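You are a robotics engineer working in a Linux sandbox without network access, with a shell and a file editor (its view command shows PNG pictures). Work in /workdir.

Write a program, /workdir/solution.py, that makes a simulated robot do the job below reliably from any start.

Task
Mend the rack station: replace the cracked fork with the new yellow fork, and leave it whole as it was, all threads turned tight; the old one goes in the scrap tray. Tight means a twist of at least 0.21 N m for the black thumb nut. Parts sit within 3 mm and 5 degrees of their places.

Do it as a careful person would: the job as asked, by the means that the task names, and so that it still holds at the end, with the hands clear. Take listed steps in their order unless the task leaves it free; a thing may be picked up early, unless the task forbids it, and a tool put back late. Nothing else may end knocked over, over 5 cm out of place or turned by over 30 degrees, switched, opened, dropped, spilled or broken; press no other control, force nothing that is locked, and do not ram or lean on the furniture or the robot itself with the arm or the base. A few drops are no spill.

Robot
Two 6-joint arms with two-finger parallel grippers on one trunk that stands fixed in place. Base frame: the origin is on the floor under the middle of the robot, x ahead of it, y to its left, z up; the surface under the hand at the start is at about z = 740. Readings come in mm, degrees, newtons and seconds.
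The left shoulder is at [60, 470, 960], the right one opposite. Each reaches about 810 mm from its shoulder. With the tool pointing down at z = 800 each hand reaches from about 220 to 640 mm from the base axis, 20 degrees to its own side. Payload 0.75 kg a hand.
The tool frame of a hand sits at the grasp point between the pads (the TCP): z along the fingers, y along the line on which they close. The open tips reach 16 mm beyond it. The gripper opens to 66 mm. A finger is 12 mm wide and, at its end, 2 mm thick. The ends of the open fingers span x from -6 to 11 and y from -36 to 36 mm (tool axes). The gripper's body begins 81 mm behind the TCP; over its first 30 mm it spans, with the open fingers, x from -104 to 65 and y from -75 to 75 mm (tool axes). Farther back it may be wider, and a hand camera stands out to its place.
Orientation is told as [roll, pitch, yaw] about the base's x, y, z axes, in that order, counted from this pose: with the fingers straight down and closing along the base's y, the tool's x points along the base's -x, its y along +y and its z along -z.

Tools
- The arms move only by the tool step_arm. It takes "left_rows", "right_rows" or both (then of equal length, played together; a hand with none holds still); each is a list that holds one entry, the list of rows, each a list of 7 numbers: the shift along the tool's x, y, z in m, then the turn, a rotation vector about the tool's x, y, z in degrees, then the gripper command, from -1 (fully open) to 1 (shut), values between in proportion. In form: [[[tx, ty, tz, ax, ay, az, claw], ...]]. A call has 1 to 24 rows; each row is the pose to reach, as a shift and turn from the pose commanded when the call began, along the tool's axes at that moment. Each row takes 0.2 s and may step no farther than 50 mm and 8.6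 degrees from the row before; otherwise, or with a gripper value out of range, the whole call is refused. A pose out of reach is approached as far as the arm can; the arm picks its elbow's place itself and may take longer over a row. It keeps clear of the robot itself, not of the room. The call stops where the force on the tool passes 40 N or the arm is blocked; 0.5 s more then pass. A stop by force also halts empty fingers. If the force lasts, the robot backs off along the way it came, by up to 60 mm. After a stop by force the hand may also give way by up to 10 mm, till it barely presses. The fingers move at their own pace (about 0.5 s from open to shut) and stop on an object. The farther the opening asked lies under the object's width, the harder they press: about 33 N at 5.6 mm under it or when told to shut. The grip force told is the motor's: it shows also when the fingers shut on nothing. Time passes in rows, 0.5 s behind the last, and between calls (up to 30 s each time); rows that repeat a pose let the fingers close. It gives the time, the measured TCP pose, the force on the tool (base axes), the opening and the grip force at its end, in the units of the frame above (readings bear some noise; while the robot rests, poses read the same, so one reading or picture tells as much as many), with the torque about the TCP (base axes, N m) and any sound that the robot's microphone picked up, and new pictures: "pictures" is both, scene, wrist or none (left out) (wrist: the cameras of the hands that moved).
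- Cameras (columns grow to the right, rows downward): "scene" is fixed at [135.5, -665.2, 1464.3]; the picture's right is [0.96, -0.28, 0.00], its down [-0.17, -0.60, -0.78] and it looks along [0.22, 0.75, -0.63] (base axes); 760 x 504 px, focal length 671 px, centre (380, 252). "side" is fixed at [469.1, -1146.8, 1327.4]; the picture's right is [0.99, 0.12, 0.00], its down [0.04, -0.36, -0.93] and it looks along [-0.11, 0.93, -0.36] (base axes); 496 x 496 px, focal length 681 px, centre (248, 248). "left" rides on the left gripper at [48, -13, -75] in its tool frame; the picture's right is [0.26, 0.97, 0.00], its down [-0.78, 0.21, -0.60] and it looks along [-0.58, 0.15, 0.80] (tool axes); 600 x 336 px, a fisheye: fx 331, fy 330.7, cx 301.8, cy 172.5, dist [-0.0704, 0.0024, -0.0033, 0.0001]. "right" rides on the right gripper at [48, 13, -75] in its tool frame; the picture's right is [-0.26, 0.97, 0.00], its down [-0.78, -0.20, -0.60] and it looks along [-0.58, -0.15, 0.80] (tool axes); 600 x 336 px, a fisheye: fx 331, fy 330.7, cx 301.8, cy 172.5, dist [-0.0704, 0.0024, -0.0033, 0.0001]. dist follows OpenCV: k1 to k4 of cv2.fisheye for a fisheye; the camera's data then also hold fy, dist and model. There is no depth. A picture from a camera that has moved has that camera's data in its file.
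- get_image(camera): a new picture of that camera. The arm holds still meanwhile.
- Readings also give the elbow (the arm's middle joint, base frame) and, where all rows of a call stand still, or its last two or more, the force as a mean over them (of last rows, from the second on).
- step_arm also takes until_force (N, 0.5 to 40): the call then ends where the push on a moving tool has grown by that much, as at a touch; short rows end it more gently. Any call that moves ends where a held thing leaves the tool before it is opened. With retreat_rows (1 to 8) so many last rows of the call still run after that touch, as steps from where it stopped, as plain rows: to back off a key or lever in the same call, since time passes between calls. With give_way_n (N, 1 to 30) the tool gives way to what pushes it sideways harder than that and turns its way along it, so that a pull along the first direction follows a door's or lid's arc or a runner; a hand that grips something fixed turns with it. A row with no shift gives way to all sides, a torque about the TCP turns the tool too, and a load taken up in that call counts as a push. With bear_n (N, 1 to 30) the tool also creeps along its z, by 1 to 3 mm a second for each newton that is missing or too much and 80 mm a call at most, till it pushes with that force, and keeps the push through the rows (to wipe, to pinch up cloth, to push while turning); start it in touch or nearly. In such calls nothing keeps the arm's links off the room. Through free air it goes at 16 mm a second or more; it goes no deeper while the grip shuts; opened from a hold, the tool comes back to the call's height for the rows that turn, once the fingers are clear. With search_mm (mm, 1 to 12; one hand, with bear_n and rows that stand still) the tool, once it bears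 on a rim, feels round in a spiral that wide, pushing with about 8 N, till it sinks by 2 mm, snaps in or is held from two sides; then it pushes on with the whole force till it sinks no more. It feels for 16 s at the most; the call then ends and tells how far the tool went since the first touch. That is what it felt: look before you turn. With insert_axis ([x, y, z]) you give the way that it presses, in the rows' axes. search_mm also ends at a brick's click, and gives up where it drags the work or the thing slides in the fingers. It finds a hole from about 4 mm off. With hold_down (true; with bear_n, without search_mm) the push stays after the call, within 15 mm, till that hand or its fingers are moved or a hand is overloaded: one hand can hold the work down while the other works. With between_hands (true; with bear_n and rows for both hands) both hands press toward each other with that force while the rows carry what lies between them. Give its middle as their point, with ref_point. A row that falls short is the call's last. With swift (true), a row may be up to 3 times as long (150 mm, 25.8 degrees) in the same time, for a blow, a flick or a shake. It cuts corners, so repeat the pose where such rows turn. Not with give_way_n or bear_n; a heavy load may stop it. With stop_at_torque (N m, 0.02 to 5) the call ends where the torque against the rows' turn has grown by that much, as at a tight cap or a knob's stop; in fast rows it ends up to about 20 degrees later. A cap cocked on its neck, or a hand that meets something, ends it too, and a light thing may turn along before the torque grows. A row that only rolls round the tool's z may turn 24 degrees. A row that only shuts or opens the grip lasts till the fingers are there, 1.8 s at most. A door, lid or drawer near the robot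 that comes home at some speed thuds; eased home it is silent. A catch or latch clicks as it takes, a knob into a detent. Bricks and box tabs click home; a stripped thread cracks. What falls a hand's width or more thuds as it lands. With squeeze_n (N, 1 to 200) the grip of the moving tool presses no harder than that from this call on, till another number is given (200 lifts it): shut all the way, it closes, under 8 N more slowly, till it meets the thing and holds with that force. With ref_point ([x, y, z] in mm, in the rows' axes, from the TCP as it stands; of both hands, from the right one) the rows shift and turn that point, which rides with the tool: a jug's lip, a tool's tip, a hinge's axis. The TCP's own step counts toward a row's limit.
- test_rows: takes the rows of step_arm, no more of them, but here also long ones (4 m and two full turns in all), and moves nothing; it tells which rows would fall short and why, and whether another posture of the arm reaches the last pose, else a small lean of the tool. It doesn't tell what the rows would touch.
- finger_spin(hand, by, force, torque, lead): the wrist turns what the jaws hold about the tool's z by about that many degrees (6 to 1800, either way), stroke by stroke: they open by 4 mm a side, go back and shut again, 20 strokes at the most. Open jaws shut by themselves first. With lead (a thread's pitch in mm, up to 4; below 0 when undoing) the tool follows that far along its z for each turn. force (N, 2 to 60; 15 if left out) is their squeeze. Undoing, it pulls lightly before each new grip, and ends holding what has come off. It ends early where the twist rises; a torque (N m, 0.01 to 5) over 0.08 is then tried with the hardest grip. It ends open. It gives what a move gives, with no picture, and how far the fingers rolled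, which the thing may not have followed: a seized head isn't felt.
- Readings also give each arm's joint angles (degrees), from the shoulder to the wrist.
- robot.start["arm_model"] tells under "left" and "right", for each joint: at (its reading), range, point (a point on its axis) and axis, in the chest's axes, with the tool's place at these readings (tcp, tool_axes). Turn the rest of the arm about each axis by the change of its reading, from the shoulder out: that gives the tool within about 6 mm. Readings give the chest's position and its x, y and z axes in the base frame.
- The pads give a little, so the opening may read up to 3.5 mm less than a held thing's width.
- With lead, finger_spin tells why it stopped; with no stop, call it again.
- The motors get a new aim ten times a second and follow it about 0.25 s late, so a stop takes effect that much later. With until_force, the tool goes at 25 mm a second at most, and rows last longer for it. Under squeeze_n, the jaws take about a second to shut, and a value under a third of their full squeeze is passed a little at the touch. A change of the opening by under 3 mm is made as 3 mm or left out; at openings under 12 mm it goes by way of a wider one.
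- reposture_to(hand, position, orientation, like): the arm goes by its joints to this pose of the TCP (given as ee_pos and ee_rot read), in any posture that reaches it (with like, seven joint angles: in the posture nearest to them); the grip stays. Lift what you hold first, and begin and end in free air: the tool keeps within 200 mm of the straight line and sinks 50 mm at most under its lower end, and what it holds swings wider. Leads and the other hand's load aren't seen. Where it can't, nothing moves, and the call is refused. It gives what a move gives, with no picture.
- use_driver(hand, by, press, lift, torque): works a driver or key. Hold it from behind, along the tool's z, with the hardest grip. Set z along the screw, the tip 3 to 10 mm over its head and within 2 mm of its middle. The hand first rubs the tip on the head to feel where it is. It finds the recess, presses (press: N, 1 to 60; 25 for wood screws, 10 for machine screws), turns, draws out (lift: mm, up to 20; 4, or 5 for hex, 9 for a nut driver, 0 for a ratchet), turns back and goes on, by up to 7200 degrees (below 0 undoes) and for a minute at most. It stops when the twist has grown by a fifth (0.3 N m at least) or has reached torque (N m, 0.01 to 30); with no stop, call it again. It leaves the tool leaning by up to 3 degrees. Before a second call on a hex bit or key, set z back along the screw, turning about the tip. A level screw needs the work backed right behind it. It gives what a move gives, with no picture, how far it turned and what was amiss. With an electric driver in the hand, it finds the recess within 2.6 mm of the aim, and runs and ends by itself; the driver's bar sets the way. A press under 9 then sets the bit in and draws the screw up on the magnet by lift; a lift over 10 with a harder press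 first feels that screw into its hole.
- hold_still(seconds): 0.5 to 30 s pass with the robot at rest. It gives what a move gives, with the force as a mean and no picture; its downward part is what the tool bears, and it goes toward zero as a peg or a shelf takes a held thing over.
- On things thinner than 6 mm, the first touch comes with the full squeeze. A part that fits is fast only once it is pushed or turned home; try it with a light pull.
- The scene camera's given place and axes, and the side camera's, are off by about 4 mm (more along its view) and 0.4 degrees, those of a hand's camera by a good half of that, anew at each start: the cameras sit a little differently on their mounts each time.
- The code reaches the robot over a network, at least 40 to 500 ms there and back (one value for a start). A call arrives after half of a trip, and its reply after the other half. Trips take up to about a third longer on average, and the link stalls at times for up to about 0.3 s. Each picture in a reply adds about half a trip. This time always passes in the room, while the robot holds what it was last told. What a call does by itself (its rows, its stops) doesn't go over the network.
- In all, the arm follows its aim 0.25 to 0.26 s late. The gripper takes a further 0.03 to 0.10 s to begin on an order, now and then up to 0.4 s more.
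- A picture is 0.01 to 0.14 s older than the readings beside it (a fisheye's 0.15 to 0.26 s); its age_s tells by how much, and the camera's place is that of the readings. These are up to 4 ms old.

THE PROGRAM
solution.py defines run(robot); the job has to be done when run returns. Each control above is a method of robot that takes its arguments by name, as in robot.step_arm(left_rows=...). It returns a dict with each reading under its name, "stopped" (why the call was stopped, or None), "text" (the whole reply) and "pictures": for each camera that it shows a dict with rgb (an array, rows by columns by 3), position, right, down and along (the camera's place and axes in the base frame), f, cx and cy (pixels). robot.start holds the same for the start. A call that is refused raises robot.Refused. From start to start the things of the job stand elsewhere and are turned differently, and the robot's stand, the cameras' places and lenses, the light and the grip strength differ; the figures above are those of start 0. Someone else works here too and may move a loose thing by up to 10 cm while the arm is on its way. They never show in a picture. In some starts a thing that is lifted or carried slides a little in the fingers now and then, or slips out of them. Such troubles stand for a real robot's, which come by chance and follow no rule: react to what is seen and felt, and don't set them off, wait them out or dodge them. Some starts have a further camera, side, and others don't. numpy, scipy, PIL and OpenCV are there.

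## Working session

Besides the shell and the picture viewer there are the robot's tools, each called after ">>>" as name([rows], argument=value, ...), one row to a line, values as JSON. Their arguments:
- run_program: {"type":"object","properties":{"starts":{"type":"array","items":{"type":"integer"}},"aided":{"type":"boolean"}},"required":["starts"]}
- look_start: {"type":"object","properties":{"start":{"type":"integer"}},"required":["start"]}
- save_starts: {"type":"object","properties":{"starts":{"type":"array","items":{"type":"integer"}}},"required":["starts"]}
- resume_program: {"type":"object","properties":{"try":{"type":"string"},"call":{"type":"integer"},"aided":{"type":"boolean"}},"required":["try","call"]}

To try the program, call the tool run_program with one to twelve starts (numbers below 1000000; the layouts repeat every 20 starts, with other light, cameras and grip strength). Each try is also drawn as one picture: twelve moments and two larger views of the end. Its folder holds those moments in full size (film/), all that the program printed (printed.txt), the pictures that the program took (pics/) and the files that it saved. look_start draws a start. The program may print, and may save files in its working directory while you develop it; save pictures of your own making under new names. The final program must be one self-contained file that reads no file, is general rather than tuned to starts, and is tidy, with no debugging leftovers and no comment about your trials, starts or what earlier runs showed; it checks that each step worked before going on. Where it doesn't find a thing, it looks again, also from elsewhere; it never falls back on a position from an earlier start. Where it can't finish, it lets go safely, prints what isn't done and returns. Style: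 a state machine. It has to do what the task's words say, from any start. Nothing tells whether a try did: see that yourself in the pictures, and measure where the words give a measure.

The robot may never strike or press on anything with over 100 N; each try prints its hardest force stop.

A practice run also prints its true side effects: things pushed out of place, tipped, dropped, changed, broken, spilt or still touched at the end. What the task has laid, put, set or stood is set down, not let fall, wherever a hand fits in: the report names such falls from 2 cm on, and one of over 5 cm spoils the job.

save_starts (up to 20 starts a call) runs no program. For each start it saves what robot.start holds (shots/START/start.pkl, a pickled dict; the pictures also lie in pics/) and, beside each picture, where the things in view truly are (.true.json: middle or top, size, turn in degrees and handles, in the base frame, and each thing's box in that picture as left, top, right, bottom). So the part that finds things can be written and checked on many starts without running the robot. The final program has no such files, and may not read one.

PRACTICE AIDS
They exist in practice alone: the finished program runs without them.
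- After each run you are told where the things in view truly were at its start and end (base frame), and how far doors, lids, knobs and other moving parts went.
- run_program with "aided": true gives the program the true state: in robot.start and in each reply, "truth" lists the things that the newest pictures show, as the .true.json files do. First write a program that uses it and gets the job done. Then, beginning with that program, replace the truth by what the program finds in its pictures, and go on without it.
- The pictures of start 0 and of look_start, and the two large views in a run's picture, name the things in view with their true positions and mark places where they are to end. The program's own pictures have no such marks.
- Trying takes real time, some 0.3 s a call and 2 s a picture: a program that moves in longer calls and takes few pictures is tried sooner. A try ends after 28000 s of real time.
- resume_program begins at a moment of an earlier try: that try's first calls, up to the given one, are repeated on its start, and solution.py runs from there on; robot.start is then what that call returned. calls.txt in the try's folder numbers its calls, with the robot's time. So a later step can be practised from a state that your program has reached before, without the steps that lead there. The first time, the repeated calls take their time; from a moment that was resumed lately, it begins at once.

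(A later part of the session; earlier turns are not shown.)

```bash
cd /workdir && sed -n 340,680p dev/p8_job.py
```

```text
        if self.move.part.place is not Place.SEAT:
            self.move.part.at = self.move.start
        return State.APPROACH

    def search(self):
        """Finds a lost part again, wherever and however it lies, unless the first looks show that more is amiss."""
        lost = self.kit.those(Place.LOST)
        for arm in self.arms:
            self.park(arm)
        if self.kit.tray in lost:
            self.find(self.kit.tray, self.far_sights())
            return State.CHOOSE
        part, last = lost[0], lost[0].at
        sweep = self.sweep(part.middle())
        first = list(islice(sweep, 2))
        self.review(first)
        if self.kit.those(Place.LOST) != lost:
            return State.CHOOSE
        finder = Finder(part, self.kit, self.station)
        sights, tried, best, best_score = [], [], None, 0.47
        for sight in chain(first, sweep):
            sights.append(sight)
            hint = finder.hint(sights, last, tried)
            if hint is not None:
                part.at = hint
                tried.append(part.middle())
                score, at = finder.identify(hint, [*self.close_sights(part.middle(), 3, **NEAR_LOOK), sight][:3])
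                if score > best_score:
                    best, best_score = at, score
                part.at = last
            if best_score > 0.62 or len(tried) > 5:
                break
        if best is None:
            raise DeadEnd(f"{part.name} is nowhere to be seen")
        finder.note(best)
        return State.CHOOSE

    def approach(self):
        """Comes down over the part with open fingers, looking at each height."""
        part, arm, grip = self.move.part, self.move.arm, self.move.grip
        self.park(self.other(arm))
        to_spin = part.shape is NUT and part.place is Place.SEAT
        clear, hover = self.clear_height(), 9.0 if to_spin else 0.0
        self.travel(arm, drawn_up(part.at @ grip, clear + 45))
        arm.fingers_to(self.move.opening)
        seen = False
        for height in (clear, 0, 0):
            view = self.look(arm)
            if part.place is Place.SEAT:
                if height and self.is_missing(part, [(view, arm.camera)], 0.4):
                    self.lose(part, "is not on its seat")
            else:
                seen = self.confirm(arm, view, part, least=0.4 if seen else 0.5)
                if not seen and not height:
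                    self.lose(part, "is not where it was")
                if np.abs(between(self.move.start, part.at)).max() > 12:
                    return State.CHOOSE
            if height or arm.tool[2, 3] > (part.at @ grip)[2, 3] + hover + 6:
                self.go(arm, drawn_up(part.at @ grip, max(height, hover)), pace=10.0)
        if to_spin:
            if self.move.goal is not Place.SEAT:
                return State.UNSCREW
            return State.TIGHTEN if part.run_down else State.RUN_DOWN
        if not arm.settle(arm.within_reach(part.at @ grip), 0.9, 1.2):
            raise Setback(f"the fingers don't get around {part.name}")
        return State.GRASP

    def shut_on(self):
        """Grips the part; the holder with a short stroke, lest the fingers snap at its cone if it slides down."""
        part, arm, width = self.move.part, self.move.arm, self.move.width
        arm.fingers_to(width - 5.5 if part.shape is HOLDER else 0)
        if abs(arm.gap - width) > 3.5:
            self.lose(part, "is not between the fingers")

    def grasp(self):
        part, arm = self.move.part, self.move.arm
        self.shut_on()
        self.confirm(arm, self.look(arm), part, {Place.SEAT: 0.5, Place.TABLE: 1.5, Place.ASTRAY: 4.0}[part.place], 0.4)
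        self.held = inv(arm.tool) @ part.at
        rise = 16 if part.place is Place.TABLE else max(part.lift + 4, 16)
        part.place, sideways = Place.HAND, self.way_out_of_fork()
        if sideways is None:
            self.draw(rise * UP)
        else:
            self.draw(sideways, 8)
        if self.move.goal is not Place.SEAT:
            return State.SET_DOWN
        return State.SLIDE_IN if part.shape is HOLDER else State.LOWER_ON

    def nut_height(self):
        return self.move.part.at[2, 3] - TABLE_Z - NUT_SEAT

    def take_nut_anew(self, twist):
        """Opens the fingers, turns the wrist there, measures how high the nut stands and grips it."""
        nut, arm = self.move.part, self.move.arm
        if arm.claw > 0:
            arm.fingers_to(nut.opening)
        arm.roll(twist - arm.twist, rest=3)
        view = self.look(arm)
        at, _ = arm.sight(view, nut.group, nut.at, spread(0.3, 0.3, 2.5, 1, 1, 0.05), self.things(nut))
        if at is not None:
            nut.at = raised(nut.at, 0.7 * (at[2, 3] - nut.at[2, 3]))
        tool = nut.at @ self.move.grip
        if not arm.settle(tool @ rolled(yaw_of(inv(tool) @ arm.tool)), 1.3, 2.5):
            raise Setback(f"the fingers don't get around {nut.name}")
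        self.shut_on()

    def turn_nut(self, angle, **options):
        """Turns the nut, clockwise above zero, by one stroke at most. Tells whether it stopped the hand."""
        nut, arm, way = self.move.part, self.move.arm, np.sign(angle)
        if arm.claw < 1 or way * (arm.twist + angle) > STROKE_END:
            self.take_nut_anew(-way * STROKE_END)
            if way > 0 and self.nut_height() > nut.rest - 2:
                self.go(arm, raised(arm.tool, (nut.at @ self.move.grip)[2, 3] - arm.tool[2, 3] - 5), free=False)
        before = arm.twist
        reply = arm.roll(way * min(abs(angle), STROKE_END - way * before), **options)
        nut.at = raised(nut.at, min(PITCH * (before - arm.twist) / 360, nut.rest - self.nut_height()))
        return bool(reply["stopped"])

    def unscrew(self):
        nut, arm = self.move.part, self.move.arm
        nut.tight = nut.run_down = nut.bears = False
        for _ in range(14):
            self.turn_nut(-2 * STROKE_END)
            if self.nut_height() > nut.rest - 1.5:
                begin = arm.tool
                self.go(arm, raised(begin, 10), free=False)
                if arm.tool[2, 3] > begin[2, 3] + 4:
                    self.held, nut.place = inv(begin) @ nut.at, Place.HAND
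                    self.draw(16 * UP)
                    return State.SET_DOWN
                self.go(arm, begin, free=False)
        raise Setback(f"{nut.name} does not come off")

    def set_down(self):
        """Carries the held part to its spot on the table or in the tray, and lets go of it once it stands."""
        move, tray = self.move, self.kit.tray
        part, arm = move.part, move.arm
        self.look(arm)
        for _ in range(3):
            part.at = arm.tool @ self.held
            move.target = Planner(part, self.kit, self.arms, self.station, self.ground).put_away(move, inv(self.held))
            self.travel(arm, self.holding(50 if move.goal is Place.TRAY else 30))
            view = self.look(arm)
            if move.goal is not Place.TRAY:
                break
            before = tray.at
            if not self.confirm(arm, view, tray):
                self.find(tray, chain([(view, arm.camera)], self.far_sights()))
            move.target = tray.at @ inv(before) @ move.target
            if np.abs(between(before, tray.at)).max() < 10:
                break
        self.go(arm, self.holding(14), pace=8.0)
        self.look(arm)
        self.go(arm, self.holding(6), pace=2.0)
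        if not -10 < self.press_down() < 6:
            if move.goal is Place.TABLE:
                self.ground = np.maximum(self.ground, tops([(part.shape, move.target)]))
            raise Setback(f"{part.name} does not come to stand")
        if move.lay is not None:
            self.setbacks += 1
            self.let_go(Place.LOST)
        elif not self.confirm(arm, self.let_go(move.goal), part):
            self.lose(part, "is not where it was put")
        return State.CHOOSE

    def lower_on(self):
        """Threads the part onto its pins or studs."""
        part, arm, seat = self.move.part, self.move.arm, self.move.target
        self.travel(arm, self.holding(part.lead + 24))
        self.look(arm)
        for attempt in range(12):
            self.go(arm, self.holding(part.lead + 12), pace=5.0)
            self.look(arm)
            self.go(arm, self.holding(part.lead + 4), pace=1.5)
            if np.linalg.norm(self.off_target()[:2]) > 1.5 and attempt % 3 < 2:
                continue
            self.go(arm, self.holding(part.lead - 6), pace=0.55, free=False, wiggle=0.2 + 0.02 * attempt)
            self.look(arm)
            if self.off_target()[2] < part.lead - 2.8:
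                break
        else:
            raise Setback(f"{part.name} does not go on")
        if self.press_down(part.rest, wiggle=0.15) > part.rest + 3:
            raise Setback(f"{part.name} sticks on its way down")
        part.tight = part.run_down = part.bears = False
        view = self.let_go(Place.SEAT)
        part.at = raised(seat, part.rest)
        if not self.confirm(arm, view, part, 0.7):
            self.lose(part, "is not on its seat")
        part.tight = part.shape is not NUT
        return State.CHOOSE

    def run_down(self):
        """Runs a nut down to just short of the bar, which rocks on the fork if one nut bears on it alone."""
        nut = self.move.part
        second = any(other.run_down for other in self.kit.nuts)
        for _ in range(18):
            rest = self.nut_height() - (-1.5 if second else FIRST_GAP)
            if rest < 0.2:
                break
            if self.turn_nut(360 * rest / PITCH, stop_at_torque=TOUCH_TWIST):
                self.turn_nut(-130)
                if self.nut_height() < 2.5:
                    break
        else:
            raise Setback(f"{nut.name} does not run down")
        nut.run_down = True
        self.withdraw()
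        return State.CHOOSE

    def tighten(self):
        """Turns a nut down on the bar, then on in small steps until two readings in a row tell that it is tight.

        The twist aimed at lies well over the one asked for. It is eased where the fingers slip grip after grip.
        """
        nut, arm = self.move.part, self.move.arm
        nut.bears = nut.bears or any(self.turn_nut(160, pace=8.0, stop_at_torque=TOUCH_TWIST) for _ in range(7))
        if not nut.bears:
            raise Setback(f"{nut.name} does not come to bear")
        for tight in TIGHT_TWISTS:
            twists = [0.0]
            while len(twists) < 16 and arm.gap > nut.width - 1.5:
                self.turn_nut(5 if twists[-1] < 0.2 else 3)
                twists.append(arm.resistance - WRIST_FRICTION)
                if min(twists[-2:]) > tight - 0.04 and np.mean(twists[-2:]) > tight:
                    nut.tight, nut.at = True, self.station @ nut.seat
                    self.doubt_next_nut()
                    self.withdraw()
                    return State.CHOOSE
            self.take_nut_anew(wrap(arm.twist - 70, 180))
        raise Setback(f"{nut.name} does not get tight")

    def doubt_next_nut(self):
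        """The clamp may settle as the holder goes in, so the nuts are then tightened again, turn and turn about."""
        if self.tightenings_due:
            self.tightenings_due -= 1
            self.kit.nuts[self.tightenings_due % 2].tight = False

    def slide_in(self):
        """Slides the holder's groove into the fork, feeling sideways and up and down where it doesn't go."""
        part, arm, fork = self.move.part, self.move.arm, self.kit.new_fork
        seat = self.move.target = fork.at @ inv(fork.seat) @ part.seat
        groove = np.array([0, 0, GROOVE_PLAY])

        def tool(x, side=0.0, height=0.0):
            return seat @ pose(groove + (x, side, height)) @ inv(self.held)

        def where():
            return (inv(seat) @ arm.tool @ self.held)[:3, 3] - groove

        def push_home(trim):
            feels, wish = iter(GROOVE_FEELS), np.zeros(2)
            while where()[0] < -1.5:
                before = where()[0]
                self.go(arm, tool(min(before + 11, 6), *wish + trim), pace=0.9, free=False, wiggle=0.15)
                trim = np.clip(trim + 0.6 * (wish - where()[1:]), -3, 3)
                if where()[0] < min(before + 4, -1.5):
                    wish = next(feels, None)
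                    if wish is None:
                        return False
                    self.go(arm, tool(where()[0] - 6, *wish + trim), pace=1.5, free=False)
            return True

        self.travel(arm, tool(-70, 0, 10))
        self.look(arm)
        allowance = np.zeros(2)
        for _ in range(4):
            self.go(arm, tool(-46, *allowance), pace=4.0)
            self.look(arm)
            arm.settle(tool(-38, *allowance), 1.2, 1.0)
            if push_home(allowance):
                break
            allowance = np.clip(allowance - 0.75 * where()[1:], -2, 2)
        else:
            raise Setback(f"{part.name} does not go into the fork")
        self.look(arm)
        self.go(arm, tool(4), pace=1.0, free=False, wiggle=0.15)
        self.press_down()
        part.tight = False
        seen = self.confirm(arm, self.let_go(Place.SEAT), part, 2.0)
        off = between(seat, part.at)
        if not seen or np.linalg.norm(off[:2]) > 2.5 or abs(off[5]) > 4:
            self.lose(part, "is not on its seat")
        part.tight, self.tightenings_due = True, LAST_TIGHTENINGS
        self.doubt_next_nut()
        return State.CHOOSE

    def inspect(self):
        """Looks over the finished work."""
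        spots = carry(self.station, (-30, 0, BAR_SEAT)), self.kit.old_fork.middle() + 10 * UP
        self.review([*self.close_sights(spots[0], 2, **WIDE_LOOK), *self.close_sights(spots[1], 1, **WIDE_LOOK)])
        if self.kit.those(Place.LOST):
            raise Setback("a part is not where it was put")
        return State.RETIRE

    def recover(self):
        """Draws the hand back from where things went wrong. What it holds is put down, to be taken anew."""
        move = self.move
        if self.setbacks > MAX_SETBACKS + 2:
            return State.RETIRE
        if move is None:
            return State.CHOOSE
        part, arm = move.part, move.arm
        part.failures += 1
        if part.place is not Place.HAND:
            arm.fingers_to(move.opening)
            self.go(arm, drawn_up(arm.tool, 50), pace=10.0, free=False)
            return State.CHOOSE
        sideways = self.way_out_of_fork()
        if sideways is not None:
            self.go(arm, pose(sideways) @ arm.tool, pace=4.0, free=False)
        self.go(arm, raised(arm.tool, 40), pace=4.0, free=False)
        move.goal, move.target = Place.TABLE, move.start
        return State.SET_DOWN

    def retire(self):
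        """Tells what is left undone, lets down what is still held, and takes the hands clear."""
        for part, goal in self.kit.undone():
            print(f"not done: {part.name} is not {'in the scrap tray' if goal is Place.TRAY else 'on its seat'}")
        for nut in self.kit.nuts:
            if not nut.tight:
                print(f"not done: {nut.name} is not tight")
        if self.move:
            part, arm = self.move.part, self.move.arm
            if part.place is Place.HAND:
                fall = self.relief().room(carry(arm.tool @ self.held, part.cloud), 0)
                arm.go(raised(arm.tool, -max(fall, 0)), pace=4.0, free=False)
                part.place, part.at = Place.LOST, arm.tool @ self.held
            arm.fingers_to(self.move.opening)
        for arm in self.arms:
            self.park(arm)
        return State.DONE


def run(robot):
    Job(robot).run()
```

```bash
cd /workdir && cat dev/p65_kit.py dev/p75_find.py
```

```text
# --------------------------------------------------------------------------
# The loose parts
# --------------------------------------------------------------------------

Place = Enum("Place", "SEAT TABLE TRAY HAND ASTRAY LOST")


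class Setback(Exception):
    """A step has not worked out."""


class DeadEnd(Setback):
    """A step has failed in a way that another try will hardly mend."""


@dataclass(eq=False)
class Part:
    """A loose thing: what is known of its kind, and where it is believed to be."""
    name: str
    shape: Shape
    period: int = 360           # the turn after which it looks the same; zero if it is round
    tint: tuple = None
    seat: np.ndarray = None     # its pose in the station's frame
    lead: float = 0.0           # the height over its seat at which it meets its pins or studs
    rest: float = 0.0           # the height over its seat at which it lies until it is screwed down
    width: float = 0.0
    opening: float = FULL_GAP
    grips: list = ()            # poses of the tool in its frame, the better ones first
    pinches: list = ()          # more of them, for when it has gone astray
    lies: tuple = (0,)          # the tips at which it may come to lie after a fall, the likelier ones first
    lays: tuple = (0,)          # the tips at which it may be laid down, each a step farther from upright
    sames: list = ()            # its own turns that cannot be told apart
    twins: list = ()            # its own turns that only a close look tells apart
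    place: Place = Place.LOST
    at: np.ndarray = None
    tight: bool = True
    run_down: bool = True
    bears: bool = True
    failures: int = 0

    @property
    def cloud(self):
        return self.shape.points[::3]

    @property
    def group(self):
        return [(self.shape, pose())]

    @property
    def top(self):
        return self.shape.points[:, 2].max()

    @property
    def lift(self):
        """How far it must rise from its seat to come free."""
        return self.lead + 8

    def middle(self, at=None):
        return carry(self.at if at is None else at, self.shape.middle)

    def width_in(self, grip):
        return self.top if abs(grip[2, 1]) > 0.7 else self.width

    def alike(self, at):
        """Of the poses that look the same as this one: the one most like its last, if possible top side up."""
        last = pose() if self.at is None else self.at
        poses = [at] + [at @ same for same in self.sames]
        return max(poses, key=lambda at: 3 * at[2, 2] + np.sum(at[:3, :3] * last[:3, :3]))


def flipped(height):
    """Upside down in the room between zero and this height."""
    return raised(tipped(180), height)


def fork_part(name, shape, tint):
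    grips = [hand_at(-18, 0, 20, 0, 20), hand_at(-22, 0, 18.5, 180, -18), hand_at(-28, 0, 19, 0),
             hand_at(-30, 0, 19, 180), hand_at(-16, 0, 20, 0, 32), hand_at(-20, 0, 20, 180, 20),
             hand_at(-20, 0, 18.5, 0, -18)]
    grips += [pinch_at(x, 0, 5.3, yaw, lean) for x, lean, yaw in product((-24, -42), (10, -8), (0, 180))]
    pinches = [pinch_at(x, 0, 6.5, yaw, lean) for x, yaw, lean in product((-20, -45, 10), (0, 180), range(0, 360, 10))]
    return Part(name, shape, tint=tint, seat=pose((0, 0, BLOCK_TOP)), lead=PIN_TOP - BLOCK_TOP, width=55.0,
                grips=grips, pinches=pinches, lies=(0, 90, 180, 35, -35, 140, -140), lays=(0, 90, 180),
                twins=[flipped(12) @ rolled(180)])


def bar_part():
    grips = [pinch_at(0, 5 * side, 6.3, -90 * side, lean) for lean, side in product((0, 14, 28, -12), (1, -1))]
    pinches = [inv(BAR.lying(tip)) @ pinch_at(0, y, 13 if tip else 6.3, yaw, lean)
               for tip, y, yaw, lean in product((0, 90, -90), (0, 20, -20, 38, -38), (90, -90), (0, 20, -20, 40))]
    return Part("the clamp bar", BAR, 180, seat=pose((0, 0, BAR_SEAT)), lead=STUD_TOP - BAR_SEAT, width=23.6,
                opening=40.0, grips=grips, pinches=pinches, lies=(0, 90), lays=(0, 50, -50),
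                sames=[rolled(180), flipped(12), flipped(12) @ rolled(180)])


def nut_part(name, side):
    grips = [pinch_at(0, 0, 12, way * yaw, lean) for yaw, lean, way in product((50, 20, 80), (0, 24), (1, -1))]
    pinches = [pinch_at(0, 0, z, yaw, lean) for z, yaw, lean in product((12, 10), (0, 180), range(0, 360, 6))]
    return Part(name, NUT, 0, seat=pose((0, side * STUD_Y, NUT_SEAT)), lead=STUD_TOP - NUT_SEAT, rest=8.0, width=28.6,
                opening=44.0, grips=grips, pinches=pinches, lies=(0, 90, 180, 42), lays=(0, 15, 95, 180),
                twins=[flipped(26.1)])


def holder_part():
    grips = [pinch_at(0, 0, 62.5, way * yaw, lean)
             for yaw, lean, way in product((60, 30, 90, 0, 135), (0, 20), (1, -1))]
    pinches = [pinch_at(0, 0, 65, yaw, way * lean)
               for yaw, lean, way in product(range(0, 360, 15), range(30, 80, 8), (1, -1))]
    return Part("the tool holder", HOLDER, 180, seat=pose((SLOT_X, 0, HOLDER_SEAT)), width=29.5, grips=grips,
                pinches=pinches, lies=(0, 90, 105), sames=[rolled(180)],
                twins=[rolled(angle) for angle in range(15, 180, 15)])


class Kit:
    """All loose things of the job."""

    def __init__(self):
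        self.tray = Part("the scrap tray", TRAY, 180, RED, sames=[rolled(180)])
        self.old_fork = fork_part("the cracked fork", OLD_FORK, OCHRE)
        self.new_fork = fork_part("the yellow fork", NEW_FORK, YELLOW)
        self.bar = bar_part()
        self.nuts = [nut_part("the right nut", -1), nut_part("the left nut", 1)]
        self.holder = holder_part()
        self.all = [self.old_fork, self.new_fork, self.bar, *self.nuts, self.holder, self.tray]

    def those(self, *places):
        return [part for part in self.all if part.place in places]

    def things(self, *but):
        return [(part.shape, part.at) for part in self.those(Place.SEAT, Place.TABLE, Place.TRAY, Place.ASTRAY)
                if part not in but]

    def undone(self):
        """The parts that are not where they belong, each with its goal, in the order of the work."""
        goals = [(part, Place.SEAT) for part in (self.new_fork, self.bar, *self.nuts[::-1], self.holder)]
        return [(part, goal) for part, goal in [(self.old_fork, Place.TRAY), *goals] if part.place is not goal]

    def nut_to_turn(self):
        """Over the new fork and the bar: a nut that only lies on its stud, else the higher loose one if both are on."""
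        if not self.new_fork.place is self.bar.place is Place.SEAT:
            return None
        loose = [nut for nut in self.nuts if nut.place is Place.SEAT and not nut.tight]
        if not all(nut.place is Place.SEAT for nut in self.nuts):
            loose = [nut for nut in loose if not nut.run_down]
        return max(loose, key=lambda nut: nut.at[2, 3], default=None)

    def need(self):
        """The part that has to move next and its goal, or None. What covers an empty seat has to come off first."""
        covers = []
        if self.new_fork.place is not Place.SEAT:
            covers = [self.holder, *self.nuts, self.bar]
        elif self.bar.place is not Place.SEAT:
            covers = self.nuts
        needs = [(part, Place.TABLE) for part in covers if part.place is Place.SEAT] + self.undone()
        return needs[0] if needs else None


# --------------------------------------------------------------------------
# The search for a part that has fallen or been moved
# --------------------------------------------------------------------------

ROUGH = spread(5, 5, 1.5, 1, 1, 6)
FLAT = spread(3, 3, 0.5, 0.5, 0.5, 5)
TWIN = spread(1, 1, 1, 2, 2, 5)
SIGHT_DOUBT = spread(1.2, 1.2, 1.2, 0.5, 0.5, 0.5)
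PLACE_DOUBT = spread(2.5, 2.5, 1.5, 0.6, 0.6, 1.5)


def mark_belies(view, at, others):
    """How far a picture speaks against a nut's being this way up: its top face alone bears a white stroke."""
    facing = -unit(at[:3, 3]) @ at[:3, 2]
    face = 19 if facing > 0 else 7.1
    points = carry(at, np.concatenate([ring(radius, face, count=60) for radius in (8.5, 10, 11.5)]))
    pixels = view.project(points)
    shown = (view.inside(pixels) & unhidden(points, others + view.blockers)).reshape(3, -1).all(0)
    if abs(facing) < 0.3 or shown.mean() < 0.5 or np.linalg.norm(at[:3, 3]) > 0.9 * view.focus[0]:
        return 0.0
    light = sample(view.planes[..., 0], pixels.reshape(3, -1, 2))[:, shown]
    marked = np.median(light, axis=0).max() > 1.4 * np.median(light) + 30
    if marked:
        return float(facing < 0)
    return float(facing > 0) * shown.mean() ** 4


def hue_belies(view, at, others, cracked):
    """Whether a fork shows the other one's colour: the cracked one is the redder."""
    points = carry(at, sheet(-15, 15, -20, 20, 7, 6))
    pixels = view.project(points)
    shown = view.inside(pixels) & unhidden(points, others + view.blockers)
    _, yellowness, redness = sample(view.planes, pixels[None])[0][shown].sum(0)
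    return shown.mean() > 0.5 and (redness > 0.46 * yellowness) != cracked


class Finder:
    """Fits one part, however it lies, to sights: pictures, each with its camera's pose."""

    def __init__(self, part, kit, station):
        self.part, self.kit, self.station = part, kit, station
        self.others = [(BASE, station)] + kit.things(part)
        self.heights = widened(tops(self.others), 4)
        self.seat = station @ part.seat

    def judge(self, at, sights, doubt):
        """Draws the part from this pose on to its edges in each sight in turn. Gives the mean score and the pose."""
        centring = pose(self.part.shape.middle)
        group, at = [(self.part.shape, inv(centring))], at @ centring
        found = expected = 0
        for view, camera in sights:
            back, others = inv(camera), seen_from(camera, self.others)
            fit = locate(view, group, back @ at, turned_doubt(doubt + SIGHT_DOUBT, back), others, tries=2)
            at, doubt = camera @ fit.at, turned_doubt(fit.doubt, camera)
            if self.part.shape is NUT:
                fit.score -= 0.25 * mark_belies(view, fit.at @ inv(centring), others)
            elif self.part.shape in (OLD_FORK, NEW_FORK):
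                fit.score -= 0.4 * hue_belies(view, fit.at @ inv(centring), others, self.part.shape is OLD_FORK)
            found, expected = found + fit.score * fit.count, expected + fit.count + min(fit.count, 10)
        return found / max(expected, 40), at @ inv(centring)

    def guesses(self, sight, spots, tips, count):
        """Likely poses, lying at these tips, at these spots or on what stands there. Much looks like the plain bar."""
        part, heights = self.part, self.heights[tuple(cells(spots).T)]
        count *= 3 if part.shape is BAR else 1
        spots = np.r_[spots, np.c_[spots[:, :2], heights][heights > 0]]
        for tip in tips:
            lie = part.shape.lying(tip)
            span = 360 if tip % 180 and part.shape is not BAR else part.period or 1
            yaws = range(0, span, 12 if part.period else 30)
            for at in scan(*sight, [(part.shape, lie)], spots, yaws, self.others, part.tint, count):
                yield at @ lie

    def is_free(self, at):
        """Whether the part has room there."""
        middle = self.part.middle(at)
        cloud = np.r_[carry(at, self.part.cloud), [middle]]
        return cloud[:, 2].min() > TABLE_Z - 6 and not any(
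            np.linalg.norm(carry(place, shape.middle) - middle) < 11 or shape.holds(carry(inv(place), cloud), 4.5)
            for shape, place in self.others)

    def hint(self, sights, last, tried):
        """The likeliest pose, if any, that the newest sight suggests, away from the spots that were tried."""
        part = self.part
        x, y = self.station[:2, 3]
        spots = grid(max(x - 260, STAND_FRONT), x + 130, y - 420, y + 320, 4)
        near = np.linalg.norm((spots - part.middle(last))[:, :2], axis=1) < 120
        guesses = [at for some in (near, ~near) for at in self.guesses(sights[-1], spots[some], part.lies[:2], 3)]
        best, best_score = None, 0.5
        for at in (last, raised(self.seat, part.rest), *guesses):
            score, at = self.judge(at, sights[-1:], ROUGH)
            if score > best_score and self.is_free(at) and all(np.linalg.norm(part.middle(at) - s) > 30 for s in tried):
                score = (score + self.judge(at, sights[::-1][:4], FLAT)[0]) / 2
                score -= np.linalg.norm((part.middle(at) - part.middle(last))[:2]) / 2000
                if score > best_score:
                    best, best_score = at, score
        return best

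    def identify(self, hint, sights):
        """The best score and pose near a hinted one. A pose that lies flat is preferred to one that leans."""
        part = self.part
        x, y, _ = part.middle(hint)
        spots = grid(x - 30, x + 31, y - 30, y + 31, 3)
        loose = spread(*[max(4, 0.07 * np.ptp(part.cloud, axis=0).max())] * 3, 9, 9, 5)

        def near(at):
            return np.linalg.norm(part.middle(at)[:2] - (x, y)) < 50

        def ranked(fits):
            return sorted((fit for fit in fits if near(fit[1]) and self.is_free(fit[1])), key=lambda fit: -fit[0])

        def leaning(at, order):
            score, at = self.judge(self.judge(at, order, loose)[1], sights, FLAT)
            return score - 0.04, at, order

        starts = [(at, sights) for at in (hint, self.seat, raised(self.seat, part.rest))]
        for k, sight in enumerate(sights):
            guesses = self.guesses(sight, spots, part.lies, 2)
            starts += [(at, sights[k:] + sights[:k]) for at in guesses]
        fits = ranked((*self.judge(at, order, FLAT), order) for at, order in starts if near(at))
        fits = ranked(fits + [leaning(at, order) for _, at, order in fits[:8]])
        if not fits:
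            return 0.0, hint
        return ranked(fits + [self.judge(fits[0][1] @ twin, sights, TWIN) for twin in part.twins])[0][:2]

    def note(self, at):
        """Takes it that the part is at this pose: on its seat, in the tray, upright on the table, or astray."""
        part = self.part
        at = part.alike(at)
        off, slack = between(self.seat, at), 2.5 if part.shape is HOLDER else 4.5
        level = at[2, 2] > np.cos(np.radians(8))
        in_tray = np.all(np.abs(carry(inv(self.kit.tray.at) @ at, part.cloud)[:, :2]) < (92, 62))
        part.tight = part.shape is not NUT
        if (level and np.linalg.norm(off[:2]) < slack and -6 < off[2] < part.rest + 3
                and (not part.period or abs(off[5]) < 1.5 * slack)):
            part.run_down = off[2] < 2.5
            part.place, part.at = Place.SEAT, raised(self.seat, min(off[2], part.rest) if abs(off[2]) > 2.5 else 0)
        elif in_tray:
            part.place, part.at = Place.TRAY if part.shape is OLD_FORK else Place.ASTRAY, at
        elif level and abs(at[2, 3] - TABLE_Z) < 2.5:
            part.place, part.at = Place.TABLE, upright(*at[:2, 3], TABLE_Z, yaw_of(at))
        else:
            part.place, part.at = Place.ASTRAY, at
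```

```bash
cd /workdir && cat dev/p4_view.py dev/p6_room.py
```

```text
# --------------------------------------------------------------------------
# Pictures, and the fitting of shapes to the edges in them
# --------------------------------------------------------------------------

class View:
    """One picture with its lens. Poses of things are told in the camera's frame."""

    def __init__(self, picture):
        self.rgb = np.asarray(picture["rgb"], np.float32)
        self.focus = np.array([picture["f"], picture.get("fy", picture["f"])], float)
        self.centre = np.array([picture["cx"], picture["cy"]], float)
        self.dist = np.array(picture["dist"], float) if picture.get("model") == "fisheye" else None
        u, _, v = np.linalg.svd(np.array([picture["right"], picture["down"], picture["along"]], float).T)
        self.told = pose(picture["position"], u @ v)
        self.height, self.width = self.rgb.shape[:2]
        red, green, blue = np.moveaxis(self.rgb, 2, 0)
        self.planes = np.dstack([0.35 * red + 0.5 * green + 0.15 * blue, (red + green) / 2 - blue, red - green])
        self.light = cv2.GaussianBlur(self.planes[..., 0], (0, 0), 6)
        self.glare = cv2.dilate(cv2.GaussianBlur(self.rgb.min(2), (0, 0), 1.5), np.ones((5, 5))) > 240
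        self.slopes = {}
        self.blockers = []

    def bend(self, angle):
        square = angle * angle
        k = self.dist
        return 1 + square * (k[0] + square * (k[1] + square * (k[2] + square * k[3])))

    def project(self, points):
        flat = points[..., :2]
        if self.dist is None:
            return self.centre + self.focus * flat / np.maximum(points[..., 2:], 1e-6)
        radius = np.linalg.norm(flat, axis=-1, keepdims=True) + 1e-9
        angle = np.minimum(np.arctan2(radius, points[..., 2:]), 1.5)
        return self.centre + self.focus * flat * (angle * self.bend(angle) / radius)

    def rays(self, pixels):
        flat = (np.asarray(pixels, float) - self.centre) / self.focus
        if self.dist is None:
            return unit(np.concatenate([flat, np.ones_like(flat[..., :1])], -1))
        radius = np.linalg.norm(flat, axis=-1, keepdims=True) + 1e-9
        angle = radius
        for _ in range(8):
            angle = radius / self.bend(np.minimum(angle, 1.4))
        return np.concatenate([flat * np.sin(angle) / radius, np.cos(angle)], -1)

    def inside(self, pixels, margin=3):
        u, v = pixels[..., 0], pixels[..., 1]
        within = (u > margin) & (u < self.width - 1 - margin) & (v > margin) & (v < self.height - 1 - margin)
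        if self.dist is not None:
            within &= np.hypot(u - self.centre[0], v - self.centre[1]) < 0.53 * self.width
        return within

    def glaring(self, pixels):
        u, v = np.clip(np.round(pixels), 0, (self.width - 1, self.height - 1)).astype(int).T
        return self.glare[v, u]

    def gradients(self, blur):
        smooth = cv2.GaussianBlur(self.planes, (0, 0), blur)
        return [cv2.Sobel(smooth, cv2.CV_32F, 1 - k, k) * (blur + 1) for k in (0, 1)]

    def slope(self, blur):
        """Colour gradients, across and down, against how bright and how busy the picture is around them."""
        if blur not in self.slopes:
            across, down = self.gradients(blur)
            busy = np.sqrt(cv2.GaussianBlur(np.sum(across ** 2 + down ** 2, axis=2), (0, 0), 5))
            scale = 40 / (busy + 0.3 * self.light + 60)[..., None]
            self.slopes[blur] = across * scale, down * scale
        return self.slopes[blur]


def sample(image, pixels):
    return cv2.remap(image, pixels.astype(np.float32), None, cv2.INTER_LINEAR, borderMode=cv2.BORDER_REPLICATE)


def trace(things, rays, shrink=0.0, up=UP, backdrop=GROUND):
    """The distance and look of the nearest of the things, each a shape and its pose, along rays from the camera."""
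    depth = np.full(len(rays), np.inf)
    looks = np.tile(np.array(backdrop, float), (len(rays), 1))
    for shape, at in things:
        reach, look = shape.hit(inv(at)[:3, 3], rays @ at[:3, :3], shrink, up @ at[:3, :3])
        nearer = reach < depth
        depth[nearer], looks[nearer] = reach[nearer], look[nearer]
    return depth, looks


def seen_from(camera, things):
    return [(shape, inv(camera) @ at) for shape, at in things]


def unhidden(points, things):
    """Which of the points, told in a camera's frame like the things, lie in front of them all."""
    return trace(things, unit(points))[0] > np.linalg.norm(points, axis=1)


class Edges:
    """The edges of a group of things that show in a view, and the contrast to expect across each."""

    def __init__(self, view, group, at, others=(), whole=False, backdrop=GROUND):
        self.view = view
        things = [(shape, at @ place) for shape, place in group]
        points, tangents = [], []
        for shape, place in things:
            own_points, own_tangents = shape.edges_from(inv(place)[:3, 3])
            points.append(carry(place, own_points))
            tangents.append(own_tangents @ place[:3, :3].T)
        points, tangents = np.concatenate(points), np.concatenate(tangents)
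        pixels = view.project(points)
        along = view.project(points + 0.1 * tangents) - pixels
        distance = np.linalg.norm(points, axis=1)
        keep = (view.inside(pixels) | whole) & (points[:, 2] > 10)
        keep &= np.linalg.norm(along, axis=1) > 0.025 * view.focus[0] / distance
        things += list(others)
        index = np.flatnonzero(keep)
        index = index[trace(things, unit(points[index]), 0.3)[0] > distance[index] - 0.5]
        points, pixels, distance = points[index], pixels[index], distance[index]
        normals = unit(along[index])[:, ::-1] * (1, -1)
        up = view.told[2, :3]
        sides = [trace(things, view.rays(pixels + 1.3 * k * normals), 0, up, backdrop)[1] for k in (-1, 1)]
        for k, looks in () if whole else zip((-1, 1), sides):
            looks[view.glaring(pixels + 4 * k * normals) & (looks[:, 0] > 105)] = GLARE
        contrast = (sides[1] - sides[0])[:, :3]
        size, unsure = np.linalg.norm(contrast, axis=1), np.hypot(sides[0][:, 3], sides[1][:, 3])
        keep = size > 22
        for offset in () if whole else ((4, 0), (-4, 0), (0, 4), (0, -4)):
            keep &= trace(view.blockers, view.rays(pixels + offset))[0] > distance
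        self.points = carry(inv(at), points[keep])
        self.normals = normals[keep]
        self.colours = unit(contrast[keep])
        self.signed = (size > unsure)[keep]
        self.weights = np.minimum(np.maximum(size, 0.7 * unsure)[keep] / 80, 1.0)

    def thin(self, count):
        index = np.unique(np.linspace(0, len(self.points) - 1, count).astype(int))
        self.points, self.normals = self.points[index], self.normals[index]
        self.colours, self.signed, self.weights = self.colours[index], self.signed[index], self.weights[index]

    def response(self, pixels, blur):
        """How strongly the expected edges show at pixels, an array of edges by places."""
        across, down = (sample(slope, pixels) for slope in self.view.slope(blur))
        right, below = self.normals.T[:, :, None, None]
        over, along = across * right + down * below, across * below - down * right
        colours = np.where(self.signed[:, None, None], self.colours[:, None], unit(over))
        return np.sum(over * colours, 2) - 0.5 * np.abs(np.sum(along * colours, 2))

    def match(self, at, reach, blur):
        """The way to the likeliest edge along each normal, in pixels, and the trust in it."""
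        pixels = self.view.project(carry(at, self.points))
        steps = np.arange(-reach - 0.5, reach + 0.75, 0.5)
        profile = self.response(pixels[:, None] + steps[None, :, None] * self.normals[:, None], blur)
        left, middle, right = profile[:, :-2], profile[:, 1:-1], profile[:, 2:]
        quality = np.where((middle >= left) & (middle > right) & (middle > 8), middle / (np.abs(middle) + 40), 0)
        best = (quality * np.exp(-0.5 * (steps[1:-1] / (0.7 * reach)) ** 2)).argmax(1)
        pick = np.arange(len(best)), best
        shift = 0.25 * (left[pick] - right[pick]) / np.minimum(left[pick] - 2 * middle[pick] + right[pick], -1e-6)
        return steps[1:-1][best] + np.clip(shift, -0.5, 0.5), quality[pick]

    def score(self, at):
        """The share of the expected edges that are found in place."""
        if len(self.points) < 8:
            return 0.0
        way, quality = self.match(at, 2.5, 0.8)
        return float(np.sum(self.weights * np.minimum(quality * 2, 1) * np.exp(-0.5 * (way / 1.2) ** 2))
                     / self.weights.sum())


def image_motion(view, at, points):
    """How the points' pixels move with a nudge of their pose: points by 2 by 6."""
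    placed = carry(at, points)
    pixels = view.project(placed)
    shift = np.stack([(view.project(placed + 0.05 * axis) - pixels) / 0.05 for axis in np.eye(3)], -1)
    return np.concatenate([shift, np.radians(1) * np.cross((placed - at[:3, 3])[:, None], shift)], -1)


class Fit:
    """Where a group lies in the camera's frame, how sure that is, and how well its edges show."""

    def __init__(self, at, doubt, score=0.0, count=0):
        self.at, self.doubt, self.score, self.count = at, doubt, score, count


def refine(view, group, at, guess, doubt, others=(), reaches=(6, 4, 3, 2.5, 2.5)):
    """Draws the group from the pose at on to the nearest edges; guess and doubt are what was known before."""
    known = np.linalg.inv(doubt)
    edges, stiffness = None, known
    for k, reach in enumerate(reaches):
        if k % 2 == 0:
            edges = Edges(view, group, at, others)
        if len(edges.points) < 8:
            return Fit(guess, doubt)
        way, quality = edges.match(at, reach, max(0.8, reach / 4))
        motion = np.einsum("nij,ni->nj", image_motion(view, at, edges.points), edges.normals)
        pull, step = known @ between(at, guess), np.zeros(6)
        for width in (0.7, 0.45, 0.35):
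            weight = 0.6 * edges.weights * quality / (1 + ((way - motion @ step) / (width * reach)) ** 2) ** 2
            stiffness = known + motion.T @ (motion * weight[:, None])
            step = np.linalg.solve(stiffness, pull + motion.T @ (weight * way))
        at = nudge(at, step)
    return Fit(at, np.linalg.inv(stiffness), edges.score(at), len(edges.points))


def locate(view, group, guess, doubt, others=(), tries=3):
    """Finds the group in the view within the doubt about its guessed pose."""
    edges = Edges(view, group, guess, others)
    if len(edges.points) < 8:
        return Fit(guess, doubt)
    random = np.random.default_rng(0)
    edges.thin(160)
    pixels = view.project(carry(guess, edges.points))
    root = np.linalg.cholesky(doubt)
    motion = image_motion(view, guess, edges.points) @ root
    _, sizes, axes = np.linalg.svd(motion.reshape(-1, 6) / np.sqrt(len(pixels)), full_matrices=False)
    if sizes[0] < 1.5:
        return refine(view, group, guess, guess, doubt, others)
    motion = motion @ axes.T
    count = int(np.clip(20 * np.prod(np.maximum(sizes / 1.5, 1)), 300, 5000))
    pool = random.normal(0, 1.2, (count, 6)) * np.minimum(sizes / 3, 1)
    for blur, kept in ((3.0, 40), (2.0, 25), (1.2, 0)):
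        found = edges.response(pixels[:, None] + np.einsum("nij,pj->npi", motion, pool), blur)
        merit = edges.weights @ (found / (np.abs(found) + 30)) / edges.weights.sum() - 0.004 * np.sum(pool ** 2, 1)
        pool = pool[np.argsort(-merit)]
        if kept:
            children = np.repeat(distinct(pool, sizes, blur, kept), 40, 0)
            children[np.arange(len(children)) % 40 > 0] += (
                random.normal(0, 1, (len(children) // 40 * 39, 6)) * np.minimum(0.7 * blur / sizes, 0.6))
            pool = children
    starts = [nudge(guess, root @ axes.T @ z) for z in distinct(pool, sizes, 4.0, tries)]
    fits = [refine(view, group, start, guess, doubt, others) for start in starts]
    known = np.linalg.inv(doubt)
    return max(fits, key=lambda f: f.score - 0.004 * between(f.at, guess) @ known @ between(f.at, guess))


def distinct(pool, sizes, apart, count):
    """The first members of the pool that lie some pixels apart."""
    chosen = pool[:1]
    for member in pool[1:400]:
        if len(chosen) < count and np.linalg.norm((chosen - member) * sizes, axis=1).min() > apart:
            chosen = np.r_[chosen, member[None]]
    return chosen


def scan(view, camera, group, spots, yaws, others=(), tint=None, count=5):
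    """Tries the group upright at all the spots and yaws. Gives the likeliest poses, the best first."""
    back = inv(camera)
    middle = carry(group[0][1], group[0][0].middle)
    centres = carry(back, spots + middle[2] * UP)
    pixels, distance = view.project(centres), np.linalg.norm(centres, axis=1)
    depth, behind = trace(seen_from(camera, others), unit(centres))
    keep = view.inside(pixels) & (depth > distance)
    if tint is not None:
        chroma = np.array(tint[1:3]) / np.linalg.norm(tint[1:3])
        tinted = view.planes[..., 1:] @ chroma / (view.planes[..., 0] + 30) > 0.2
        keep &= sample(cv2.dilate(tinted.astype(np.uint8), np.ones((7, 7))), pixels[None])[0] > 0
    spots, distance, on_red = spots[keep], distance[keep], behind[keep, 2] > RED[2] / 3
    tiles = np.unique(np.c_[np.floor(spots / (120, 120, 40)), on_red], axis=0, return_inverse=True)[1].ravel()
    found = []
    for tile in np.unique(tiles):
        members = spots[tiles == tile]
        centre = members.mean(0)
        blur = float(np.clip(round(3.0 * view.focus[0] / distance[tiles == tile].mean()), 2, 5))
        for yaw in yaws:
            at = upright(*centre, yaw) @ pose(-middle * (1, 1, 0))
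            edges = Edges(view, group, back @ at, whole=True, backdrop=RED if on_red[tiles == tile][0] else GROUND)
            if len(edges.points) < 8:
                continue
            edges.thin(70)
            pixels = view.project(carry(back, carry(at, edges.points)[:, None] + (members - centre)))
            strength = edges.response(pixels, blur) * view.inside(pixels)
            merit = edges.weights @ (strength / (np.abs(strength) + 30)) / edges.weights.sum()
            found += [(merit[k], pose(members[k] - centre) @ at) for k in np.argsort(-merit)[:12]]
    chosen, weights = [], np.array([1, 1, 1, 0, 0, 0.6])
    for _, at in sorted(found, key=lambda entry: -entry[0]):
        if len(chosen) < count and all(np.linalg.norm(between(at, other) * weights) > 12 for other in chosen):
            chosen.append(at)
    return chosen


def grid(x0, x1, y0, y1, step):
    """Spots on the table."""
    x, y = np.meshgrid(np.arange(x0, x1, step), np.arange(y0, y1, step), indexing="ij")
    return np.stack([x, y, np.full(x.shape, TABLE_Z)], -1).reshape(-1, 3)
# --------------------------------------------------------------------------
# The room that is left on the table
# --------------------------------------------------------------------------

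CELL = 2.0
CELLS = grid(0, 900, -700, 700, CELL).reshape(450, 700, 3)
STAND_FRONT, STAND_TOP, STAND_BERTH = 180.0, 837.0, 66.0
CLUTTER_HEIGHT, CLUTTER_SLOPE = 45.0, 1.4
UNSEEN_GROUND = np.full(CELLS.shape[:2], TABLE_Z + 200, np.float32)


def cells(points):
    index = np.round((points[..., :2] - CELLS[0, 0, :2]) / CELL).astype(int)
    return np.clip(index, 0, np.array(CELLS.shape[:2]) - 1)


def widened(image, margin):
    size = 2 * int(round(margin / CELL)) + 1
    return cv2.dilate(image, cv2.getStructuringElement(cv2.MORPH_ELLIPSE, (size, size)))


def tops(things):
    """The height of the things over each cell, zero where there are none."""
    heights = np.zeros(CELLS.shape[:2], np.float32)
    hulls = [carry(at, hull) for shape, at in things for hull in shape.hulls]
    for hull in sorted(hulls, key=lambda hull: hull[:, 2].max()):
        cv2.fillConvexPoly(heights, cv2.convexHull(cells(hull)[:, ::-1].astype(np.int32)), float(hull[:, 2].max()))
    return heights


def bare_vote(view, camera, things):
    """For each cell: 1 where it shows as the plain top that the things stand on, -1 where not, 0 where it is hidden."""
    local = carry(inv(camera), CELLS)
    pixels = view.project(local)
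    shown = view.inside(pixels) & (local[..., 2] > 0)
    shown[shown] = np.isinf(trace(seen_from(camera, things) + view.blockers, unit(local[shown]))[0])
    plain = shown & (sample(np.linalg.norm(np.dstack(view.gradients(1.5)), axis=2) / (view.light + 30), pixels) < 1.2)
    taken = tops(things)
    seeds = plain & (widened(taken, 45) > 0) & (widened(taken, 15) == 0)
    if seeds.sum() < 200:
        return np.zeros(shown.shape)
    colours = sample(cv2.GaussianBlur(view.planes, (0, 0), 1.5), pixels)
    usual = np.median(colours[seeds], axis=0)
    plain &= np.all(np.abs(colours - usual) < usual[0] * np.array([0.35, 0.09, 0.07]), axis=2)
    return shown * (2.0 * joined(plain, seeds) - 1)


def joined(region, seeds):
    """The pieces of the region that hold a fair share of the seeds."""
    labels = cv2.connectedComponents(cv2.erode(region.astype(np.uint8), np.ones((3, 3))), connectivity=4)[1]
    votes = np.bincount(labels[seeds], minlength=labels.max() + 1)
    votes[0] = 0
    return widened((votes[labels] > 0.04 * seeds.sum()).astype(np.uint8), 4) > 0


def ground_heights(sights, things, station, leaflet):
    """Heights to keep above: the table where it is bare, the leaflet behind the station, clutter elsewhere."""
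    votes = np.array([bare_vote(view, camera, things) for view, camera in sights])
    under = widened(tops(things), 24) > 0
    bare = joined(under | (votes.max(0) > 0) & (votes.sum(0) >= 0), under)
    pieces, sizes = cv2.connectedComponentsWithStats((~bare).astype(np.uint8))[1:3]
    bare |= sizes[pieces, cv2.CC_STAT_AREA] < 150
    inward = CELL * cv2.distanceTransform((~bare).astype(np.uint8), cv2.DIST_L2, 5)
    behind = carry(inv(station), CELLS)[..., 0] > 40
    heights = TABLE_Z + ~bare * np.minimum(6 + CLUTTER_SLOPE * inward, np.where(behind, LEAFLET_HEIGHT, CLUTTER_HEIGHT))
    if leaflet is not None:
        depth, side, _ = np.moveaxis(carry(inv(leaflet), CELLS), 2, 0)
        face = np.clip((depth + 4) * LEAFLET_HEIGHT / LEAFLET_RIDGE, 0, LEAFLET_HEIGHT)
        heights = np.maximum(heights, TABLE_Z + face * (np.abs(side) < LEAFLET_SIDE + 14))
    heights[CELLS[..., 0] < STAND_FRONT] = STAND_TOP
    return heights.astype(np.float32)


def sheet(x0, x1, y0, y1, z, step):
    x, y = np.meshgrid(*(np.linspace(a, b, int((b - a) / step) + 2) for a, b in ((x0, x1), (y0, y1))))
    return np.c_[x.ravel(), y.ravel(), np.full(x.size, z)]


HAND_BODY = np.r_[sheet(-33, 33, -78, 78, -78, 14), sheet(40, 68, -28, 28, -72, 14), sheet(-126, -45, -28, 28, -83, 14)]
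FINGER = np.concatenate([sheet(np.interp(-z, (-16, 16, 67), (-3, -12, -31)), np.interp(-z, (-16, 16, 67), (10, 15, 26)),
                               0, np.interp(-z, (-16, 16, 67), (2, 15, 33)), z, 7)
                         for z in (16, 8, 0, -8, -16, -26, -36, -50, -67)])


def finger_points(gap):
    points = FINGER + (0, gap / 2, 0)
    return np.r_[points, points * (1, -1, 1)]


class Relief:
    """The heights of everything on the table, to test hands and their loads against."""

    def __init__(self, ground, things):
        self.heights = {0: np.maximum(ground, tops(things))}

    def room(self, points, margin):
        """How far the points stay above everything within the margin around them."""
        if margin not in self.heights:
            self.heights[margin] = widened(self.heights[0], margin)
        index = cells(points)
        return float(np.min(points[:, 2] - self.heights[margin][index[:, 0], index[:, 1]]))

    def admits(self, tool, gap, extra=0):
        """Whether a hand fits in at this pose, with some extra margin for its body."""
        return ((extra < 0 or tool[0, 3] > STAND_FRONT + STAND_BERTH)
                and self.room(carry(tool, HAND_BODY), 8 + extra) > 6 + extra / 2
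                and self.room(carry(tool, finger_points(gap)), 4 if extra >= 0 else 2) > min(extra, 0))
```

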